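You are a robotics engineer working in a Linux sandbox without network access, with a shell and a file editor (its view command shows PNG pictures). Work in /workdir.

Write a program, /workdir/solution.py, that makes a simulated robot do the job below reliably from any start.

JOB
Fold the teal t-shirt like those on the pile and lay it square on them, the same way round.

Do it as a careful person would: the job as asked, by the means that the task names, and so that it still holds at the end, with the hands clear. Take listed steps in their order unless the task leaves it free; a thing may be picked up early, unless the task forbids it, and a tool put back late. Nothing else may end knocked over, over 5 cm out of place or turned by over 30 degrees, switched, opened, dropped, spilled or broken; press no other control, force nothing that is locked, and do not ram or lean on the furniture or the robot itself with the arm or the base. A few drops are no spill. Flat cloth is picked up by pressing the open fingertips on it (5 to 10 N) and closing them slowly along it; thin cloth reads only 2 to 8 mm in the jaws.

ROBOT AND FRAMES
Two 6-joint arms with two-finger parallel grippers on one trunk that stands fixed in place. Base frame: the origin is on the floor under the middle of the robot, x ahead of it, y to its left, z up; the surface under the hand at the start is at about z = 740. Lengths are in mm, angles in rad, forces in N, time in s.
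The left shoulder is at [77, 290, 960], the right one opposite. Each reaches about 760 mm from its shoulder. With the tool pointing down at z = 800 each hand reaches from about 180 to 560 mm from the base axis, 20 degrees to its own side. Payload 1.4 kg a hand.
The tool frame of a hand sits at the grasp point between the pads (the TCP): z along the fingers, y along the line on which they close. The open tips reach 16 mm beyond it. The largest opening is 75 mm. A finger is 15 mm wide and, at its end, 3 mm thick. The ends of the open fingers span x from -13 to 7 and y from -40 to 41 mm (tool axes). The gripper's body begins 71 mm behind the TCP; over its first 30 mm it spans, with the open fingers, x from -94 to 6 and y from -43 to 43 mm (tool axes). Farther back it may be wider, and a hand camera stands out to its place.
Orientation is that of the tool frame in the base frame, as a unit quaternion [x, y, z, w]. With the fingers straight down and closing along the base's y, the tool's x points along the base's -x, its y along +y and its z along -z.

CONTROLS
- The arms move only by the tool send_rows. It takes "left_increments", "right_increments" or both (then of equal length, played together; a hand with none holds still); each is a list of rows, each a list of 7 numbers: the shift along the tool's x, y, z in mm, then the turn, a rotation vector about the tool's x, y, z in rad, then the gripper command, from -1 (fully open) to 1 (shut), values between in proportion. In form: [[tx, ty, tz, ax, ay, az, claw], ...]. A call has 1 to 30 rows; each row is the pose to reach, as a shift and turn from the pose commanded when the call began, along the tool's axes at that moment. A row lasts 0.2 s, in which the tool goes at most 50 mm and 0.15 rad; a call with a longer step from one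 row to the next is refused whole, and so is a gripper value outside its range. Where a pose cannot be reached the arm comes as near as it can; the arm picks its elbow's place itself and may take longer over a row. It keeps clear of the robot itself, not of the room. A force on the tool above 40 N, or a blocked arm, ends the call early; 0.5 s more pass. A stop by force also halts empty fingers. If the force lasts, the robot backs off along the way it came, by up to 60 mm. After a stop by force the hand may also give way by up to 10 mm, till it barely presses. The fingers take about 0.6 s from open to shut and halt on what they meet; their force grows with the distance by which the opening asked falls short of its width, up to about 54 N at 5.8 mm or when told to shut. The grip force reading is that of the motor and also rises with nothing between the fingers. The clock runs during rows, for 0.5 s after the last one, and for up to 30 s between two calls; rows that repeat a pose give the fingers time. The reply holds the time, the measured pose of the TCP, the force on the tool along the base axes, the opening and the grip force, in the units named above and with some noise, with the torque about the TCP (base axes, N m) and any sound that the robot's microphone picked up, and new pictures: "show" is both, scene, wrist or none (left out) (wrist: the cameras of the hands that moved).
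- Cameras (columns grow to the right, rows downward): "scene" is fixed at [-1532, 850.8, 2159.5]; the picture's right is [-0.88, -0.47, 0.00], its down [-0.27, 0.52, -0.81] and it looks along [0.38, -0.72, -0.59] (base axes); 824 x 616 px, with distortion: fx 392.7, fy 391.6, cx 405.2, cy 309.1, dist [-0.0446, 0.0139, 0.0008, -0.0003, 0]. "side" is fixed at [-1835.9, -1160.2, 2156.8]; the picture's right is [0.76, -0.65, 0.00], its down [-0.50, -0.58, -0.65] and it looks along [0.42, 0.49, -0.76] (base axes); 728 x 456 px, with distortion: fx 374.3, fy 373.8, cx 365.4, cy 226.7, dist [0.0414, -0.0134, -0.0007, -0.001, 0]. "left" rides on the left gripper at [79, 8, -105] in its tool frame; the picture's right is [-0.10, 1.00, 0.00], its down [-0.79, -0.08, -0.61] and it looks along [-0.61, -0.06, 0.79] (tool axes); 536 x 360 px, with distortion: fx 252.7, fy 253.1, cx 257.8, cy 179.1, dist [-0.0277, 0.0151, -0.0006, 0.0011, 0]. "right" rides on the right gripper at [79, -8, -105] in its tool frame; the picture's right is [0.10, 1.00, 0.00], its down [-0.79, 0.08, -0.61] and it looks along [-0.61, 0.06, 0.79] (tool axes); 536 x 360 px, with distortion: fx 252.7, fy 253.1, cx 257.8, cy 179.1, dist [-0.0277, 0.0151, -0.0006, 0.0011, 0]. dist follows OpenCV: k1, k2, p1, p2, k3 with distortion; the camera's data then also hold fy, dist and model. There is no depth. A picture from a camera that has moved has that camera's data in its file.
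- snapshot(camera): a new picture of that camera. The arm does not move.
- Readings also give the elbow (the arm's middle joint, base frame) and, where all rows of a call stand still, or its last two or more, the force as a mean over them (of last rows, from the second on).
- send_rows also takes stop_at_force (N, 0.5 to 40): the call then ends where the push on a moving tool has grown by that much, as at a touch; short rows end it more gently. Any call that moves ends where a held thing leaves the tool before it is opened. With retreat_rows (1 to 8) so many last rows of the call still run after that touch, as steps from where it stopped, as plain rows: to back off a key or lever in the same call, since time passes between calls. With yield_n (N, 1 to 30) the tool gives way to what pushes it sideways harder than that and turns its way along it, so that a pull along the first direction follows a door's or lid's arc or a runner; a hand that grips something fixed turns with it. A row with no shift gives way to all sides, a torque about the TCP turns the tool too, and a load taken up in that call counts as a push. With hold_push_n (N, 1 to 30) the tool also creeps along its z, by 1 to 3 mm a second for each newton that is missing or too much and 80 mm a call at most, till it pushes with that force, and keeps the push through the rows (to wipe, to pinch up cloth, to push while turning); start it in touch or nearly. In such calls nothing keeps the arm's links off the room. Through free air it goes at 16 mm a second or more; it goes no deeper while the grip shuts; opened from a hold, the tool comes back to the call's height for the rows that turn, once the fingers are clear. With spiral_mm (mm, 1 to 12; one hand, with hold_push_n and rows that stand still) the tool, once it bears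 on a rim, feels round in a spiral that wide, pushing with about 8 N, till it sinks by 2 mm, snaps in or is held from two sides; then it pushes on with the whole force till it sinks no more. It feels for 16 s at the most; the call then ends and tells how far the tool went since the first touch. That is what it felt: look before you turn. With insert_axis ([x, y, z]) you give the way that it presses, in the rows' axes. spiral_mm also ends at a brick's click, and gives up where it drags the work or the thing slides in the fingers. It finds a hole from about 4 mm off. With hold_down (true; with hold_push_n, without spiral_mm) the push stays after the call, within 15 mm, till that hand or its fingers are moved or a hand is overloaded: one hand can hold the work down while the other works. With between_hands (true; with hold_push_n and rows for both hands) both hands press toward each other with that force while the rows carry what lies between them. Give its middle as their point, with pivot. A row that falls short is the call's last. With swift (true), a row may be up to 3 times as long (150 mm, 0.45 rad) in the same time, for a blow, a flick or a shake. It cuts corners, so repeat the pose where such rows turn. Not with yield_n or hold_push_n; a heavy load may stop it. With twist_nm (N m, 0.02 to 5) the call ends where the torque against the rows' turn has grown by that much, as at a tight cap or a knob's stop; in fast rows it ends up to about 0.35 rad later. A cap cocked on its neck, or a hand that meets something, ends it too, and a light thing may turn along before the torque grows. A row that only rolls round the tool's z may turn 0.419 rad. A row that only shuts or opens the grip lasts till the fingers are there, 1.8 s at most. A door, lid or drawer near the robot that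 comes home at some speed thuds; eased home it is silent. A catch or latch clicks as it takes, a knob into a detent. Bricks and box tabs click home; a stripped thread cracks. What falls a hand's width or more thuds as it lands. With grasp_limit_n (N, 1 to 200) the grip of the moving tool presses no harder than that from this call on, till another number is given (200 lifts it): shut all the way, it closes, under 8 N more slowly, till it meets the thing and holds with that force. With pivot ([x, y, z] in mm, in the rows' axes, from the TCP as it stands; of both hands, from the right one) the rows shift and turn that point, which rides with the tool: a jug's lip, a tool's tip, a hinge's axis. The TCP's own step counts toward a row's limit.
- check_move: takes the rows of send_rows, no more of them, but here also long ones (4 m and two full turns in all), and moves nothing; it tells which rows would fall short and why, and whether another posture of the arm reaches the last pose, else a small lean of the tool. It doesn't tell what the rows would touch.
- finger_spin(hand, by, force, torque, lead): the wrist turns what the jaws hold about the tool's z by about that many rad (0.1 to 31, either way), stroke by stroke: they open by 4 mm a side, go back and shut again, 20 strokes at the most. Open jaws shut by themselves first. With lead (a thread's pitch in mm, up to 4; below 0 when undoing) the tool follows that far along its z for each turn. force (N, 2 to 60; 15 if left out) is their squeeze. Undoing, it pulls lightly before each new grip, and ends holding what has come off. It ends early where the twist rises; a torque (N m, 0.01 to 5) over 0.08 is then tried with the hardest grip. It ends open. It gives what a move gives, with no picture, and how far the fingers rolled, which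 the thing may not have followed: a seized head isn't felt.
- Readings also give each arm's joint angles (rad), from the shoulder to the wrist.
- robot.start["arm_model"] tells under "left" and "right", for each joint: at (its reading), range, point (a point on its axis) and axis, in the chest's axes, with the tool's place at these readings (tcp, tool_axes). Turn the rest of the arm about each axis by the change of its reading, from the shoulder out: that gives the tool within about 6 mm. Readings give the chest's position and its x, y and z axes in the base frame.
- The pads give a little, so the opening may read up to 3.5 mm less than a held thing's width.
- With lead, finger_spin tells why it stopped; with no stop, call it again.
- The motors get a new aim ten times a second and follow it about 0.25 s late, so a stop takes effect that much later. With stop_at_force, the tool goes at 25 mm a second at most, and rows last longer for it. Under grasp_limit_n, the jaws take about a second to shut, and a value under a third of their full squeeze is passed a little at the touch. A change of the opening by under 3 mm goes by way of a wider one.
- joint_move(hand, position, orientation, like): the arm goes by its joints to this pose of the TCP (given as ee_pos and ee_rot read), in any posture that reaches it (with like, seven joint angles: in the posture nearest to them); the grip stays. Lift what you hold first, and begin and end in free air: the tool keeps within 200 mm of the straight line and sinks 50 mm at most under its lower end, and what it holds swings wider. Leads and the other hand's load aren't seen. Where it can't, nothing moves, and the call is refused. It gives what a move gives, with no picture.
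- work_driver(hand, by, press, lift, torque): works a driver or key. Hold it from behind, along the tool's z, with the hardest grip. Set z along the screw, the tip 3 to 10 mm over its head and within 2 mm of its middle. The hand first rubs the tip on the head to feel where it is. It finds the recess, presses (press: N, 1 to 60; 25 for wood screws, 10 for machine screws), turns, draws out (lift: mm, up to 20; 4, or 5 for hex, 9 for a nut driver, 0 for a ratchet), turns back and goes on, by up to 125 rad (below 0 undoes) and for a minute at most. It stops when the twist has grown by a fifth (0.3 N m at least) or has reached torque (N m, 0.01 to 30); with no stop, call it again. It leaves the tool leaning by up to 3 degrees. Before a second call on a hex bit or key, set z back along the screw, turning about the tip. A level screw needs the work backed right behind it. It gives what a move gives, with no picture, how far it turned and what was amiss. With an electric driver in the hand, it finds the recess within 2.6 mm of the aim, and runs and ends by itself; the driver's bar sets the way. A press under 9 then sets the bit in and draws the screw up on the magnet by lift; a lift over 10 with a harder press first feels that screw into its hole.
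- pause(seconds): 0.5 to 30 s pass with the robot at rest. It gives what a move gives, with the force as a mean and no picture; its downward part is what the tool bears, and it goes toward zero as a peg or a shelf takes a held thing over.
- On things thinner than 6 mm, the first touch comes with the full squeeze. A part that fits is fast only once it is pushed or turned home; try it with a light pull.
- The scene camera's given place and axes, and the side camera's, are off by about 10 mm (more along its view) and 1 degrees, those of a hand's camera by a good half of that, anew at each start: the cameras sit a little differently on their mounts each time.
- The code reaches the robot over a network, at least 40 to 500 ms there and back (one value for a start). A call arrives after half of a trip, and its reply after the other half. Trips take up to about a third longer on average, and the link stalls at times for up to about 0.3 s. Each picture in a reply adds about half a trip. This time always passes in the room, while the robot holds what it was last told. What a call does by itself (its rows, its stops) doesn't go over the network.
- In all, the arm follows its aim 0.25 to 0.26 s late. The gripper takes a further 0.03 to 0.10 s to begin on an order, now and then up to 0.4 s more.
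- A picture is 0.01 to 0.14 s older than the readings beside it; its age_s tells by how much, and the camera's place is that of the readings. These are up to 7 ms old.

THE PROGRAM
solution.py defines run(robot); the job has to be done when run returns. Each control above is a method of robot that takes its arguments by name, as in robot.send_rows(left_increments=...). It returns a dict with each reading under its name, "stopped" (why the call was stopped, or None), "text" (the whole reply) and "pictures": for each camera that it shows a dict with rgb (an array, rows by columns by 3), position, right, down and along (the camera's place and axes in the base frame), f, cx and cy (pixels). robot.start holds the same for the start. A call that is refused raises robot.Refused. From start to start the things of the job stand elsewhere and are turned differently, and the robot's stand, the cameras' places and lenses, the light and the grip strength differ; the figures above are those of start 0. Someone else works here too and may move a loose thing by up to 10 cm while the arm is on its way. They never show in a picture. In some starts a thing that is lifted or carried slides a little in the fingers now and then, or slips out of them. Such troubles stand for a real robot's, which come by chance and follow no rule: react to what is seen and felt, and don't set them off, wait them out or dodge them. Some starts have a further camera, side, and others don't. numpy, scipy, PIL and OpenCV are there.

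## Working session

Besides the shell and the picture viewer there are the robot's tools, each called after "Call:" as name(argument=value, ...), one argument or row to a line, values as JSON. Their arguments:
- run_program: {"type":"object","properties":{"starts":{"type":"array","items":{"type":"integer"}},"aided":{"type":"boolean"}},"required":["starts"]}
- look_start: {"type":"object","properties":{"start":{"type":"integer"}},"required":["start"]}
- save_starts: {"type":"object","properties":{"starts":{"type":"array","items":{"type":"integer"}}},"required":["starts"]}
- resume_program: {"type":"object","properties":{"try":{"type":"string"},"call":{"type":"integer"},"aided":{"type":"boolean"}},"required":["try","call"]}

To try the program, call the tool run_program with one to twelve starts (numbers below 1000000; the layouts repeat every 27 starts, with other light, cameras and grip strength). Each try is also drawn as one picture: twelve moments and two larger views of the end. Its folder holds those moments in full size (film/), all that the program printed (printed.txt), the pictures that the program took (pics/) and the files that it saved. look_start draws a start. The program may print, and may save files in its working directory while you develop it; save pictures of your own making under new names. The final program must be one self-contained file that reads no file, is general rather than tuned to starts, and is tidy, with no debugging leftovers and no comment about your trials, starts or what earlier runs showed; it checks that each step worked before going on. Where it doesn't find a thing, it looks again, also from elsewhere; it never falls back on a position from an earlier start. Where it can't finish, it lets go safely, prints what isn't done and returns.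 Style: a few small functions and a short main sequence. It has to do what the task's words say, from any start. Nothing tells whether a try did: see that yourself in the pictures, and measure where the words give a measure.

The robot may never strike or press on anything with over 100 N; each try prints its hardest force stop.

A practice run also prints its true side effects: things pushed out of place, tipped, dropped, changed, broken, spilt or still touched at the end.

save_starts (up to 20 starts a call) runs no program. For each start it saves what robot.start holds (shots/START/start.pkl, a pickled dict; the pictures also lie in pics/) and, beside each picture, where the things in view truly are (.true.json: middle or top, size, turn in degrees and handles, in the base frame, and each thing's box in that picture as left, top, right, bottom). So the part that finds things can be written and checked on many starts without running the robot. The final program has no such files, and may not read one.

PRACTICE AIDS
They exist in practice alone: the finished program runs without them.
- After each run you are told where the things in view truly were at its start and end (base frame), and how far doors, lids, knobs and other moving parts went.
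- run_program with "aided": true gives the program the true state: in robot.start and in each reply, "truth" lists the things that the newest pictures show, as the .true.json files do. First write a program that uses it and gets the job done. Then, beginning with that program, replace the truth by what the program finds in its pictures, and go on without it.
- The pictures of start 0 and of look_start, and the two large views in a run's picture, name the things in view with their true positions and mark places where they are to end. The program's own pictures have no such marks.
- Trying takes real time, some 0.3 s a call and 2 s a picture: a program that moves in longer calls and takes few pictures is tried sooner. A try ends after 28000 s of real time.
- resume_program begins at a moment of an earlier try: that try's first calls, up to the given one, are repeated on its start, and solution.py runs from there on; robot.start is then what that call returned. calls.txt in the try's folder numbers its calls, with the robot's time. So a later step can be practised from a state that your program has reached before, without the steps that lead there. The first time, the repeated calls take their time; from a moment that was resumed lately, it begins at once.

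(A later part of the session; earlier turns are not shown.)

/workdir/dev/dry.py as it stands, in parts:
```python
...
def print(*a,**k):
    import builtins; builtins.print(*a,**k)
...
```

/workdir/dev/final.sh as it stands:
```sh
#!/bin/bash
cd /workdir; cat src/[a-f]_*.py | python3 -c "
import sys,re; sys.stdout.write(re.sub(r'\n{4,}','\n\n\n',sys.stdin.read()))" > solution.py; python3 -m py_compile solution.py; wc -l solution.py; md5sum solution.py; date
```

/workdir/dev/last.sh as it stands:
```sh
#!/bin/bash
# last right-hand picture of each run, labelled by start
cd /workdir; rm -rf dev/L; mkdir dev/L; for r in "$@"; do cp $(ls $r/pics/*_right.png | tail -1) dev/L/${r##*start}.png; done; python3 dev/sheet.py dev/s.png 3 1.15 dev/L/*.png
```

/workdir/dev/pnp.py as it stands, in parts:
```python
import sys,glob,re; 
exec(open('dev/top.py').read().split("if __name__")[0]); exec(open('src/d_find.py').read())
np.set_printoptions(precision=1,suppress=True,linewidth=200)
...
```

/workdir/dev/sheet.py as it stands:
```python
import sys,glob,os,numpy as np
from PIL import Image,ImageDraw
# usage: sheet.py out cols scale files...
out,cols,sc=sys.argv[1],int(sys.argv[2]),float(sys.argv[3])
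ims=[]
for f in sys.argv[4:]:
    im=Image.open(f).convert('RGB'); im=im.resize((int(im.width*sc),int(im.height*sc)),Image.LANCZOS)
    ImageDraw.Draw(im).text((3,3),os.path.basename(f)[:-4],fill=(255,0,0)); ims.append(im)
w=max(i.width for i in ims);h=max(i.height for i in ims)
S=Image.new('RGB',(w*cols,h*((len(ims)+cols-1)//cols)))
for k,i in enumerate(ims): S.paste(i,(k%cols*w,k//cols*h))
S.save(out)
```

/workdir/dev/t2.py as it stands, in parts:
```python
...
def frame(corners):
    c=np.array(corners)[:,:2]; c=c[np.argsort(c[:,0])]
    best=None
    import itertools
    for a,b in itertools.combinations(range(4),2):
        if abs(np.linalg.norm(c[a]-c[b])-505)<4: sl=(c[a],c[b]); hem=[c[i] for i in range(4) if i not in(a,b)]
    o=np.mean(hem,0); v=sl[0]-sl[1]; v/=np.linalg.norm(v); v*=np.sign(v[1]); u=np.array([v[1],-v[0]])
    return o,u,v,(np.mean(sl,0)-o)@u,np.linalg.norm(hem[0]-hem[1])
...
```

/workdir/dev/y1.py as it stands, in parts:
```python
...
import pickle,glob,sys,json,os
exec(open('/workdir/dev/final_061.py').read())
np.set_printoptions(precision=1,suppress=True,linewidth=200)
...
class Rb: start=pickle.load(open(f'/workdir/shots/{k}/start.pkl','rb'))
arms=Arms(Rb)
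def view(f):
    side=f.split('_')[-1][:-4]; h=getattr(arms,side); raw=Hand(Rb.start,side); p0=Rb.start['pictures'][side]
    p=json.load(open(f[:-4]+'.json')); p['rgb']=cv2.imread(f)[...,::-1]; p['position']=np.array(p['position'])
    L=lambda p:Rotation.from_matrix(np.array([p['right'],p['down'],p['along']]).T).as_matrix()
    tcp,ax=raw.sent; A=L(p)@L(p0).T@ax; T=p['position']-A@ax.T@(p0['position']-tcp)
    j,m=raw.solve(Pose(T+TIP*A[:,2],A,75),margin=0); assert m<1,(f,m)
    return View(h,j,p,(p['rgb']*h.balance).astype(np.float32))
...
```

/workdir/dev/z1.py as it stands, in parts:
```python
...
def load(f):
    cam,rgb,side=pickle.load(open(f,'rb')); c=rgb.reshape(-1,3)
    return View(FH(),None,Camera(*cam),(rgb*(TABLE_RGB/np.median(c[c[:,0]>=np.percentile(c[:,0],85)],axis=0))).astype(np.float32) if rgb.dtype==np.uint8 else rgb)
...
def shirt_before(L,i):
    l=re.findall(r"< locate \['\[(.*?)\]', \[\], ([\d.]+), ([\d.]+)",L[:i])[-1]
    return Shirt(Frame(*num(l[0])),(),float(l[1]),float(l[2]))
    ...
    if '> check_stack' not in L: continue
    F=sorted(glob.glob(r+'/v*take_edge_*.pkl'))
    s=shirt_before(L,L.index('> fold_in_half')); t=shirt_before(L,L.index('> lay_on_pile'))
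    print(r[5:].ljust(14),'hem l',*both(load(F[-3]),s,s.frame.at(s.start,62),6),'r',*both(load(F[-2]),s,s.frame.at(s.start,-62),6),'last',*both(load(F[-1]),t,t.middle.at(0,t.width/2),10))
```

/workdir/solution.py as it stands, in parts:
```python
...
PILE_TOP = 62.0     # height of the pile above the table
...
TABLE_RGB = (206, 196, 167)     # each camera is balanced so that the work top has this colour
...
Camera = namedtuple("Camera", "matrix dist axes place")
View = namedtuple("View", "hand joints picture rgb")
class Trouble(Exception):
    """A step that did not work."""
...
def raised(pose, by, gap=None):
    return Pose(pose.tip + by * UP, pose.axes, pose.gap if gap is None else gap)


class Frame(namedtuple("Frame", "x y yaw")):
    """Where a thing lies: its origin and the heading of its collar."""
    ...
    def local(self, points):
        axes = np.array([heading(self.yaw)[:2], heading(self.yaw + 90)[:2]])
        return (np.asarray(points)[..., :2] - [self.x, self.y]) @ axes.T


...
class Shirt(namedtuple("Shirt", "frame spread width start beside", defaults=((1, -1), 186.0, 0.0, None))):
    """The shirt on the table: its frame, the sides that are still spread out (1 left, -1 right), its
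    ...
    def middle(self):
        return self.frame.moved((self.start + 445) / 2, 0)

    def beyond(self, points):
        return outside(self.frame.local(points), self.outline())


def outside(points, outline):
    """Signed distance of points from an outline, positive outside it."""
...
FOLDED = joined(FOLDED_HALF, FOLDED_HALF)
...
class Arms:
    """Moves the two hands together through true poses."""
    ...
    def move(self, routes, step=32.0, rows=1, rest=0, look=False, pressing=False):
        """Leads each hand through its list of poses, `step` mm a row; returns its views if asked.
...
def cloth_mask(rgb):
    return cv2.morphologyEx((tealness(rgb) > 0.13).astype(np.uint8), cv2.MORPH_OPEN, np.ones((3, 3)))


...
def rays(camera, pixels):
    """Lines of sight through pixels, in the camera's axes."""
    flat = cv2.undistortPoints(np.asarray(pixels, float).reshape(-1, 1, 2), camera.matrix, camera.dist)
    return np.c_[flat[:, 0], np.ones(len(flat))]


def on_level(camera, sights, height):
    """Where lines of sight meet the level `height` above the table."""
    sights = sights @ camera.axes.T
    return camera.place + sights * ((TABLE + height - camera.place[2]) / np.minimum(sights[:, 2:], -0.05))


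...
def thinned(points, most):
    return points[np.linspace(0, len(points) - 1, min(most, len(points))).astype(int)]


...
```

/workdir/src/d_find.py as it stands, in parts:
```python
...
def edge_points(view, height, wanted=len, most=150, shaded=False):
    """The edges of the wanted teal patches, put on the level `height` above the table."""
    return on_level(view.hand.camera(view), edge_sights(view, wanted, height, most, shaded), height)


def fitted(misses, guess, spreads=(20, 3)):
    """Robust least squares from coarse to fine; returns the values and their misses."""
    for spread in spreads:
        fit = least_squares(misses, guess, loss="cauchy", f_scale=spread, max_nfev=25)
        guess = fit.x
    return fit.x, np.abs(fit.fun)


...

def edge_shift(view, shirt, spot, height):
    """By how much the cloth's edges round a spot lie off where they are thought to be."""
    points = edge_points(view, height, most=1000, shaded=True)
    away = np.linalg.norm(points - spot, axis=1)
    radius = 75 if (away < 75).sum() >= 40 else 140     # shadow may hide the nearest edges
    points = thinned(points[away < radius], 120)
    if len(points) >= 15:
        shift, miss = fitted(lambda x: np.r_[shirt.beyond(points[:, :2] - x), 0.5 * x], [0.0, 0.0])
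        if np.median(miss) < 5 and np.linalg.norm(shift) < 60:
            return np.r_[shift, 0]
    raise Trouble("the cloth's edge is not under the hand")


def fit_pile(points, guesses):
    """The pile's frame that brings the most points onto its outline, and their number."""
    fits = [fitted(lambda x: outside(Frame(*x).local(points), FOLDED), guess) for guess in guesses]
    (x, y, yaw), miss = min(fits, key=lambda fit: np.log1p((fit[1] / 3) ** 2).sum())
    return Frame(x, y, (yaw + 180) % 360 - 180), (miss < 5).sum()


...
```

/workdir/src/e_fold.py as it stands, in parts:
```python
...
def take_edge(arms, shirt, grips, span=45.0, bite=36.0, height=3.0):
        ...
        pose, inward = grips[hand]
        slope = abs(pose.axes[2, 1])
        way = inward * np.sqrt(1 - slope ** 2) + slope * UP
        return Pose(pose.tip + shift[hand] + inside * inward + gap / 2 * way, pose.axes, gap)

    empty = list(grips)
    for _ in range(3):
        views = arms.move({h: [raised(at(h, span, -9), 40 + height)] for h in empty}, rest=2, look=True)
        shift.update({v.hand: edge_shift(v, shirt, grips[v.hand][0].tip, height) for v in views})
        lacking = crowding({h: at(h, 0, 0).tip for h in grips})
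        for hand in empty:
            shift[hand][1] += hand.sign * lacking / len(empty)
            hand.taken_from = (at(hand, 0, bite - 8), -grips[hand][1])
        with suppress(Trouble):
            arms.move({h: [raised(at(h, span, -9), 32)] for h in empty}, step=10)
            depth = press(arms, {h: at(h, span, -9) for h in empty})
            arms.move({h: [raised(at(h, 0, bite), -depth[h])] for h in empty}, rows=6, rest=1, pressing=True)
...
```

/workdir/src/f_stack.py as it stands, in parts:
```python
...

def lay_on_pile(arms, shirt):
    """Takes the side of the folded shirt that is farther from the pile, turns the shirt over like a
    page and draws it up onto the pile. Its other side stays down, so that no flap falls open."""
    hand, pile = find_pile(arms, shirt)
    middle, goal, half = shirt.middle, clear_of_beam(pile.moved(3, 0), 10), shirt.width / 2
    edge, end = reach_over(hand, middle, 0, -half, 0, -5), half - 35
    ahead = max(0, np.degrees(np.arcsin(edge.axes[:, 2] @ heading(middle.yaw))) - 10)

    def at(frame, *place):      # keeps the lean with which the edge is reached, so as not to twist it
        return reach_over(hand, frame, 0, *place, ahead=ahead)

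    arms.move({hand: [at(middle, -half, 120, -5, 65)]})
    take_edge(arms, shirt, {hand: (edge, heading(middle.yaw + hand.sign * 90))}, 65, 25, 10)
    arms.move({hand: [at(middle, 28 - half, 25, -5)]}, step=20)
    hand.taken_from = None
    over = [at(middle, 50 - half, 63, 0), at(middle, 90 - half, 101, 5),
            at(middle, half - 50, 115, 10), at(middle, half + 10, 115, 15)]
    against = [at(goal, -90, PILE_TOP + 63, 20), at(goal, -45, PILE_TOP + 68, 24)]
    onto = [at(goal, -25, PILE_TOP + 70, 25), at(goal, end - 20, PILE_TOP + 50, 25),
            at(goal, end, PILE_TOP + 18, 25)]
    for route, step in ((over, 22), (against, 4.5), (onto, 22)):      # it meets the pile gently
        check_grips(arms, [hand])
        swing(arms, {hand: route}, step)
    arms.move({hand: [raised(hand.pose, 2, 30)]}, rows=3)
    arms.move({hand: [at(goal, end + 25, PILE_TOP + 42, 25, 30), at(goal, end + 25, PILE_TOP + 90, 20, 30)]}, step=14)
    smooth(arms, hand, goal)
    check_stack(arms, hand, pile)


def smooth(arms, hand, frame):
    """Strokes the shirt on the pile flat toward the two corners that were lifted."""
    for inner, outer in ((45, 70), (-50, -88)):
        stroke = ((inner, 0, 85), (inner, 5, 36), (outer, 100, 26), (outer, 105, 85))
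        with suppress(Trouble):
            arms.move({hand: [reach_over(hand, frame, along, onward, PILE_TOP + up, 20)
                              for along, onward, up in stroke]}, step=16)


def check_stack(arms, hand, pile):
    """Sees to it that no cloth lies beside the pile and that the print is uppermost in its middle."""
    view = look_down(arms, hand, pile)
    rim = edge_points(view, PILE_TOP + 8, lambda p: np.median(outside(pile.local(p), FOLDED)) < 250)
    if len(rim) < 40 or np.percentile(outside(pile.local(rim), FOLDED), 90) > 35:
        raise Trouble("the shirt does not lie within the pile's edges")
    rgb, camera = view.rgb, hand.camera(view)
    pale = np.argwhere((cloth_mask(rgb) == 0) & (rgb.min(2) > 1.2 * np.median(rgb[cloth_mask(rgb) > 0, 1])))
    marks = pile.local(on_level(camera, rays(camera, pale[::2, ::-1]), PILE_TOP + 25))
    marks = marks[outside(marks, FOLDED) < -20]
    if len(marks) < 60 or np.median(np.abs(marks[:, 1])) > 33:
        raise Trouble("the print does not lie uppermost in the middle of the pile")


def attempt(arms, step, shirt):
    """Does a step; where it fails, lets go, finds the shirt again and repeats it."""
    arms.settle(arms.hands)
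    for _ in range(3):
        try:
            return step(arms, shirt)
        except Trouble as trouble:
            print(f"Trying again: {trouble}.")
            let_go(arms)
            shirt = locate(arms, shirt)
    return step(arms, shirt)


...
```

```bash
cd /workdir; cp -r src dev/src_070; python3 - <<'EOF'
import re
p='src/d_find.py'; s=open(p).read()
a=s.index('def edge_shift'); b=s.index('def fit_pile')
s=s[:a]+'''def edge_shift(view, shirt, spot, height, slack):
    """By how much the cloth's edges round a spot lie off where they are thought to be.

    The lit edges tell it, but may differ by no more than `slack` from what those in shadow add."""
    found = []
    for shaded in (False, True):
        points = edge_points(view, height, most=1000, shaded=shaded)
        away = np.linalg.norm(points - spot, axis=1)
        points = thinned(points[away < (75 if (away < 75).sum() >= 40 else 140)], 120)
        if len(points) >= 15:
            shift, miss = fitted(lambda x: np.r_[shirt.beyond(points[:, :2] - x), 0.5 * x], [0.0, 0.0])
            if np.median(miss) < 5 and np.linalg.norm(shift) < 60:
                found.append(np.r_[shift, 0])
    if not found:
        raise Trouble("the cloth's edge is not under the hand")
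    return np.clip(found[0], found[-1] - slack, found[-1] + slack)


'''+s[b:]
open(p,'w').write(s)
p='src/e_fold.py'; s=open(p).read()
s=s.replace('''    for _ in range(3):
        views = arms.move({h: [raised(at(h, span, -9), 40''','''    for slack in (24, 0, 0):
        views = arms.move({h: [raised(at(h, span, -9), 40''').replace("grips[v.hand][0].tip, height) for v","grips[v.hand][0].tip, height, slack) for v")
open(p,'w').write(s)
p='src/f_stack.py'; s=open(p).read(); o=open('dev/src_044/f_stack.py').read()
cut=lambda t:(t.index('def lay_on_pile'),t.index('def smooth'))
s=s[:cut(s)[0]]+o[cut(o)[0]:cut(o)[1]]+s[cut(s)[1]:]
open(p,'w').write(s)
EOF
dev/final.sh; diff dev/final_044.py solution.py | grep -c '^[<>]'
python3 dev/y1.py runs/070_start1083 "(472.7,-342.4,-12.3)"
cat > dev/z2.py <<'EOF'
import pickle,glob,re,sys
sys.argv=['','runs/061_start1056']; __name__='x'
exec(open('dev/y1.py').read())
class FH:
    def camera(s,v): return v.picture
num=lambda s:np.array(s.split(),float)
def figures(view,pile):
    rgb, camera = view.rgb, view.hand.camera(view)
    c=outside(pile.local(on_level(camera, rays(camera, 3*np.argwhere(cloth_mask(rgb)[::3,::3])[:, ::-1]), PILE_TOP+8)),FOLDED)
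    return np.r_[len(c),[100*np.mean((c>t)&(c<150)) for t in (15,20,25,30,35,40)],c.max()]
R=[];N=[]
for r in sorted(glob.glob('runs/03[239]_*')+glob.glob('runs/043_*')+glob.glob('runs/057_*')):
    F=sorted(glob.glob(r+'/v*check_stack_r.pkl'))
    if not F: continue
    L=open(r+'/log.txt').read(); pile=Frame(*num(re.findall(r"< find_pile \['right', '\[(.*?)\]",L)[-1]))
    cam,rgb,side=pickle.load(open(F[-1],'rb')); c=rgb.reshape(-1,3)
    R.append(figures(View(FH(),None,Camera(*cam),(rgb*(TABLE_RGB/np.median(c[c[:,0]>=np.percentile(c[:,0],85)],axis=0))).astype(np.float32)),pile)); N.append(r)
R=np.array(R); print(len(R)); print(np.percentile(R,[0,50,90,97,100],axis=0)); print([N[i] for i in R.argmax(0)])
for k,f in ((1056,'runs/061_start1056/pics/101_right.png'),(1083,'runs/070_start1083/pics/106_right.png')):
    Rb.start=pickle.load(open(f'/workdir/shots/{k}/start.pkl','rb')); arms=Arms(Rb)
    for h,v in zip(arms.hands,pickle.load(open(f'dev/m{k}/mark_pack.pkl','rb'))['hands']): h.__dict__.update(v)
    print(k,figures(view(f),Frame(472.7,-342.4,-12.3)))
EOF
python3 dev/z2.py
```

```text
889 solution.py
f9b51b9d488d29fedd3522aad684424d  solution.py
62
(Frame(x=np.float64(257.2525298051026), y=np.float64(87.38769056896132), yaw=np.float64(5.719779218203273)), np.float64(1.113335399030798))
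< locate ['[205.9 -29.2  -9.9]', [], 195.0, 224.7
< find_pile ['right', '[ 473.4 -343.2  -12.5]']

45
[[2346.     0.2    0.     0.     0.     0.     0.    15.8]
 [2703.     2.     0.4    0.     0.     0.     0.    23.4]
 [2905.8    4.2    1.2    0.2    0.     0.     0.    28. ]
 [2978.8    4.6    2.2    1.     0.2    0.     0.    31. ]
 [3087.     6.6    4.8    3.     1.4    0.2    0.    36.4]]
['runs/043_start50', 'runs/032_start9', 'runs/032_start9', 'runs/032_start9', 'runs/032_start9', 'runs/032_start9', 'runs/032_start10', 'runs/032_start9']
1056 [3350.    21.2   17.4   13.8   10.4    7.6    4.6   52.7]
1083 [3319.    19.2   16.2   13.4   10.5    7.4    4.4   52. ]
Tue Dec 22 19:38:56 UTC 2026
```

View /workdir/runs/070_start1083/pics/106_right.png

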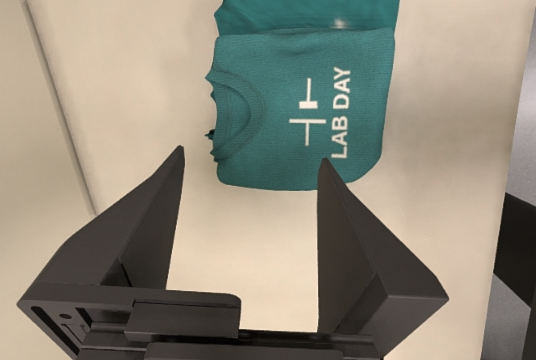

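```bash
cd /workdir; python3 - <<'EOF'
p='src/f_stack.py'; s=open(p).read()
a=s.index('def check_stack'); b=s.index('def attempt')
s=s[:a]+'''def check_stack(arms, hand, pile):
    """Sees to it that no cloth lies beside the pile and that the print is uppermost in its middle."""
    view = look_down(arms, hand, pile)
    camera, teal = hand.camera(view), cloth_mask(view.rgb) > 0

    def on_top(mask, height):
        return pile.local(on_level(camera, rays(camera, np.argwhere(mask)[::2, ::-1]), PILE_TOP + height))

    rim = edge_points(view, PILE_TOP + 8, lambda p: np.median(outside(pile.local(p), FOLDED)) < 250)
    if len(rim) < 40 or np.percentile(outside(pile.local(rim), FOLDED), 90) > 35:
        raise Trouble("the shirt does not lie within the pile's edges")
    jutting = outside(on_top(teal, 8), FOLDED)
    if np.mean((jutting > 30) & (jutting < 150)) > 0.05:
        raise Trouble("a shirt juts out of the pile")
    marks = on_top(~teal & (view.rgb.min(2) > 1.2 * np.median(view.rgb[teal, 1])), 25)
    marks = marks[outside(marks, FOLDED) < -20]
    if len(marks) < 60 or np.median(np.abs(marks[:, 1])) > 33:
        raise Trouble("the print does not lie uppermost in the middle of the pile")


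'''+s[b:]
open(p,'w').write(s)
EOF
dev/final.sh; cp solution.py dev/final_071.py
cat > dev/z3.py <<'EOF'
import pickle,glob,re,sys
sys.argv=['','runs/061_start1056']; __name__='x'
exec(open('dev/y1.py').read().replace('dev/final_061.py','solution.py'))
class FH:
    def camera(s,v): return v.picture
num=lambda s:np.array(s.split(),float)
def load(f):
    cam,rgb,side=pickle.load(open(f,'rb')); c=rgb.reshape(-1,3)
    return View(FH(),None,Camera(*cam),(rgb*(TABLE_RGB/np.median(c[c[:,0]>=np.percentile(c[:,0],85)],axis=0))).astype(np.float32))
def test(v,pile):
    global look_down
    look_down=lambda *a:v
    try: check_stack(None,v.hand,pile); return 'ok'
    except Trouble as t: return str(t)
out=[]
for r in sorted(glob.glob('runs/03[239]_*')+glob.glob('runs/043_*')+glob.glob('runs/057_*')):
    F=sorted(glob.glob(r+'/v*check_stack_r.pkl'))
    if not F: continue
    L=open(r+'/log.txt').read(); out.append(test(load(F[-1]),Frame(*num(re.findall(r"< find_pile \['right', '\[(.*?)\]",L)[-1]))))
print({o:out.count(o) for o in out})
for k,f in ((1056,'runs/061_start1056/pics/101_right.png'),(1083,'runs/070_start1083/pics/106_right.png')):
    Rb.start=pickle.load(open(f'/workdir/shots/{k}/start.pkl','rb')); arms=Arms(Rb)
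    for h,v in zip(arms.hands,pickle.load(open(f'dev/m{k}/mark_pack.pkl','rb'))['hands']): h.__dict__.update(v)
    print(k,test(view(f),Frame(472.7,-342.4,-12.3)))
for r in ('runs/057_start1038','runs/057_start19'):
    L=open(r+'/log.txt').read(); l=re.findall(r"< locate \['\[(.*?)\]', \[\], ([\d.]+), ([\d.]+)",L[:L.index('> fold_in_half')])[-1]
    s=Shirt(Frame(*num(l[0])),(),float(l[1]),float(l[2])); v=load(sorted(glob.glob(r+'/v*take_edge_*.pkl'))[-2])
    print([edge_shift(v,s,s.frame.at(s.start,-62),6,k) for k in (24,0)])
EOF
python3 dev/z3.py
```

```text
895 solution.py
ccee4888d72024527212b098c7cdd4c5  solution.py
{'ok': 44, "the shirt does not lie within the pile's edges": 1}
1056 a shirt juts out of the pile
1083 a shirt juts out of the pile
[array([-5.1, 14.8,  0. ]), array([-5.8, 38.8,  0. ])]
[array([-5.4,  0.7,  0. ]), array([-6.1, 24.7,  0. ])]
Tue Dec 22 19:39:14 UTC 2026
```

Call:
run_program(
  starts=[1071,1072,1073,1075,1076,1077,1087,1093,1094,1096,1110,1137],
)

```text
start 1071: the program ran to its end; ended at 218 s after 90 calls; force stops 0; side effects: none; picture: runs/072_start1071/film.png
truly, at the start (base frame, mm): teal t-shirt middle [406.0, 39.0, 742.0]; folded teal t-shirt middle [326.0, -399.0, 792.0], turned -102.0 degrees; folded teal t-shirt middle [335.0, -410.0, 771.0], turned -101.0 degrees; folded teal t-shirt middle [330.0, -401.0, 750.0], turned -103.0 degrees
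truly, at the end (base frame, mm): teal t-shirt middle [316.0, -402.0, 814.0]; folded teal t-shirt middle [324.0, -408.0, 792.0], turned -101.0 degrees; folded teal t-shirt middle [335.0, -410.0, 771.0], turned -101.0 degrees; folded teal t-shirt middle [330.0, -402.0, 750.0], turned -103.0 degrees

start 1072: the program ran to its end; ended at 210 s after 78 calls; force stops 0; side effects: none; picture: runs/072_start1072/film.png
truly, at the start (base frame, mm): teal t-shirt middle [438.0, 126.0, 742.0]; folded teal t-shirt middle [294.0, -314.0, 792.0], turned -103.0 degrees; folded teal t-shirt middle [303.0, -325.0, 771.0], turned -102.0 degrees; folded teal t-shirt middle [298.0, -316.0, 750.0], turned -104.0 degrees
truly, at the end (base frame, mm): teal t-shirt middle [293.0, -316.0, 813.0]; folded teal t-shirt middle [293.0, -319.0, 792.0], turned -103.0 degrees; folded teal t-shirt middle [303.0, -325.0, 771.0], turned -102.0 degrees; folded teal t-shirt middle [298.0, -316.0, 750.0], turned -104.0 degrees

start 1073: the program ran to its end; ended at 214 s after 86 calls; force stops 0; side effects: none; picture: runs/072_start1073/film.png
truly, at the start (base frame, mm): teal t-shirt middle [485.0, 80.0, 742.0]
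truly, at the end (base frame, mm): teal t-shirt middle [451.0, -431.0, 814.0]; folded teal t-shirt middle [456.0, -438.0, 792.0], turned -67.0 degrees; folded teal t-shirt middle [463.0, -432.0, 771.0], turned -67.0 degrees; folded teal t-shirt middle [456.0, -428.0, 750.0], turned -69.0 degrees

start 1075: the program ran to its end; ended at 219 s after 87 calls; force stops 0; side effects: none; picture: runs/072_start1075/film.png
truly, at the start (base frame, mm): teal t-shirt middle [433.0, 41.0, 742.0]; folded teal t-shirt middle [420.0, -397.0, 792.0], turned -63.0 degrees; folded teal t-shirt middle [429.0, -398.0, 771.0], turned -62.0 degrees; folded teal t-shirt middle [422.0, -396.0, 750.0], turned -64.0 degrees
truly, at the end (base frame, mm): teal t-shirt middle [425.0, -406.0, 813.0]; folded teal t-shirt middle [424.0, -403.0, 792.0], turned -62.0 degrees; folded teal t-shirt middle [430.0, -398.0, 771.0], turned -62.0 degrees; folded teal t-shirt middle [422.0, -396.0, 750.0], turned -64.0 degrees

start 1076: the program ran to its end; ended at 196 s after 81 calls; force stops 0; side effects: none; picture: runs/072_start1076/film.png
truly, at the start (base frame, mm): teal t-shirt middle [437.0, 130.0, 742.0]; folded teal t-shirt middle [281.0, -313.0, 792.0], turned -93.0 degrees; folded teal t-shirt middle [292.0, -317.0, 771.0], turned -92.0 degrees; folded teal t-shirt middle [286.0, -313.0, 750.0], turned -95.0 degrees
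truly, at the end (base frame, mm): teal t-shirt middle [285.0, -322.0, 813.0]; folded teal t-shirt middle [283.0, -300.0, 792.0], turned -101.0 degrees; folded teal t-shirt middle [291.0, -292.0, 771.0], turned -106.0 degrees

start 1077: the program ran to its end; ended at 198 s after 79 calls; force stops 0; side effects: none; picture: runs/072_start1077/film.png
truly, at the start (base frame, mm): teal t-shirt middle [497.0, 159.0, 742.0]; folded teal t-shirt middle [452.0, -328.0, 792.0], turned -66.0 degrees; folded teal t-shirt middle [462.0, -330.0, 771.0], turned -65.0 degrees; folded teal t-shirt middle [455.0, -326.0, 750.0], turned -67.0 degrees
truly, at the end (base frame, mm): teal t-shirt middle [458.0, -337.0, 815.0]; folded teal t-shirt middle [456.0, -335.0, 792.0], turned -66.0 degrees; folded teal t-shirt middle [462.0, -330.0, 771.0], turned -65.0 degrees; folded teal t-shirt middle [455.0, -326.0, 750.0], turned -67.0 degrees

start 1087: the program ran to its end; ended at 237 s after 99 calls; force stops 0; side effects: none; picture: runs/072_start1087/film.png
truly, at the start (base frame, mm): teal t-shirt middle [455.0, 62.0, 742.0]; folded teal t-shirt middle [353.0, -419.0, 792.0], turned -72.0 degrees; folded teal t-shirt middle [364.0, -417.0, 771.0], turned -71.0 degrees; folded teal t-shirt middle [357.0, -412.0, 750.0], turned -74.0 degrees
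truly, at the end (base frame, mm): teal t-shirt middle [332.0, -163.0, 752.0]; folded teal t-shirt middle [353.0, -419.0, 792.0], turned -72.0 degrees; folded teal t-shirt middle [364.0, -417.0, 771.0], turned -71.0 degrees; folded teal t-shirt middle [357.0, -412.0, 750.0], turned -74.0 degrees
Trying again: the folded shirt did not slide.
Not done: the shirt is folded but does not lie square on the pile (the shirt does not lie as expected).

start 1093: the program ran to its end; ended at 235 s after 91 calls; force stops 0; side effects: none; picture: runs/072_start1093/film.png
truly, at the start (base frame, mm): teal t-shirt middle [424.0, 61.0, 742.0]; folded teal t-shirt middle [365.0, -415.0, 792.0], turned -122.0 degrees; folded teal t-shirt middle [370.0, -418.0, 771.0], turned -121.0 degrees; folded teal t-shirt middle [367.0, -410.0, 750.0], turned -124.0 degrees
truly, at the end (base frame, mm): teal t-shirt middle [364.0, -416.0, 814.0]; folded teal t-shirt middle [363.0, -419.0, 792.0], turned -124.0 degrees; folded teal t-shirt middle [370.0, -418.0, 771.0], turned -121.0 degrees; folded teal t-shirt middle [367.0, -410.0, 750.0], turned -124.0 degrees

start 1094: the program ran to its end; ended at 217 s after 91 calls; force stops 0; side effects: none; picture: runs/072_start1094/film.png
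truly, at the start (base frame, mm): teal t-shirt middle [426.0, 61.0, 742.0]; folded teal t-shirt middle [383.0, -398.0, 792.0], turned -92.0 degrees; folded teal t-shirt middle [394.0, -401.0, 771.0], turned -91.0 degrees; folded teal t-shirt middle [387.0, -397.0, 750.0], turned -94.0 degrees
truly, at the end (base frame, mm): teal t-shirt middle [377.0, -404.0, 814.0]; folded teal t-shirt middle [383.0, -408.0, 792.0], turned -91.0 degrees; folded teal t-shirt middle [394.0, -401.0, 771.0], turned -91.0 degrees; folded teal t-shirt middle [387.0, -397.0, 750.0], turned -94.0 degrees

start 1096: the program ran to its end; ended at 200 s after 75 calls; force stops 0; side effects: none; picture: runs/072_start1096/film.png
truly, at the start (base frame, mm): teal t-shirt middle [496.0, 123.0, 742.0]; folded teal t-shirt middle [393.0, -320.0, 792.0], turned -102.0 degrees; folded teal t-shirt middle [402.0, -331.0, 771.0], turned -101.0 degrees; folded teal t-shirt middle [397.0, -322.0, 750.0], turned -104.0 degrees
truly, at the end (base frame, mm): teal t-shirt middle [380.0, -319.0, 814.0]; folded teal t-shirt middle [389.0, -337.0, 792.0], turned -101.0 degrees; folded teal t-shirt middle [402.0, -332.0, 771.0], turned -101.0 degrees; folded teal t-shirt middle [397.0, -323.0, 750.0], turned -104.0 degrees

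start 1110: the program ran to its end; ended at 191 s after 80 calls; force stops 0; side effects: none; picture: runs/072_start1110/film.png
truly, at the start (base frame, mm): teal t-shirt middle [488.0, 110.0, 742.0]; folded teal t-shirt middle [469.0, -346.0, 792.0], turned -104.0 degrees; folded teal t-shirt middle [478.0, -356.0, 771.0], turned -103.0 degrees; folded teal t-shirt middle [473.0, -347.0, 750.0], turned -105.0 degrees
truly, at the end (base frame, mm): teal t-shirt middle [459.0, -336.0, 815.0]; folded teal t-shirt middle [468.0, -352.0, 792.0], turned -103.0 degrees; folded teal t-shirt middle [478.0, -356.0, 771.0], turned -103.0 degrees; folded teal t-shirt middle [473.0, -347.0, 750.0], turned -105.0 degrees

start 1137: the program ran to its end; ended at 179 s after 78 calls; force stops 0; side effects: none; picture: runs/072_start1137/film.png
truly, at the start (base frame, mm): teal t-shirt middle [488.0, 110.0, 742.0]; folded teal t-shirt middle [469.0, -346.0, 792.0], turned -104.0 degrees; folded teal t-shirt middle [478.0, -356.0, 771.0], turned -103.0 degrees; folded teal t-shirt middle [473.0, -347.0, 750.0], turned -105.0 degrees
truly, at the end (base frame, mm): teal t-shirt middle [456.0, -347.0, 812.0]; folded teal t-shirt middle [467.0, -354.0, 792.0], turned -102.0 degrees; folded teal t-shirt middle [478.0, -356.0, 771.0], turned -102.0 degrees; folded teal t-shirt middle [473.0, -348.0, 750.0], turned -105.0 degrees
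```

```bash
cd /workdir; dev/last.sh runs/072_*; tail -32 runs/072_start1087/calls.txt | cut -c1-160; ls runs/072_start1087/pics | grep png | tail -30 | tr '\n' ' '
python3 - <<'EOF'
import cv2,glob,numpy as np
F=sorted(glob.glob('runs/072_start1087/pics/*_right.png'))[-9:]
I=[cv2.putText(cv2.imread(f),f[-13:],(5,20),0,.7,(0,0,255),2) for f in F]
cv2.imwrite('dev/t.png',np.vstack([np.hstack(I[i:i+3]) for i in (0,3,6)]))
EOF
```

```text
68 167.9 s send_rows
69 169.1 s send_rows
70 170.6 s send_rows
71 172.0 s send_rows
72 176.2 s send_rows
73 181.1 s send_rows
74 182.6 s send_rows
75 184.2 s send_rows
76 185.6 s send_rows
77 186.9 s send_rows
78 188.3 s send_rows
79 189.7 s send_rows
80 194.0 s send_rows
81 198.5 s send_rows
82 200.0 s send_rows
83 201.8 s send_rows
84 203.2 s send_rows
85 204.4 s send_rows
86 205.8 s send_rows
87 207.3 s send_rows
88 211.5 s send_rows
89 213.4 s send_rows
90 214.4 s send_rows
91 218.9 s send_rows
92 220.5 s send_rows
93 225.0 s send_rows
94 226.9 s send_rows
95 228.7 s send_rows
96 230.5 s send_rows
97 231.6 s send_rows
98 235.5 s send_rows
99 237.1 s send_rows
007_left.png 019_right.png 033_left.png 033_right.png 036_right.png 044_left.png 059_left.png 059_right.png 062_left.png 062_right.png 072_left.png 072_right.png 074_left.png 074_right.png 075_left.png 075_right.png 085_left.png 085_right.png 095_left.png 095_right.png 104_left.png 104_right.png 114_left.png 114_right.png 120_left.png 120_right.png 121_left.png 121_right.png 122_left.png 122_right.png 
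```

Call:
save_starts(
  starts=[1087],
)

```text
shots/1087: start.pkl, pics/000_scene.true.json, pics/000_right.true.json, pics/000_left.true.json, pics/000_side.true.json
```

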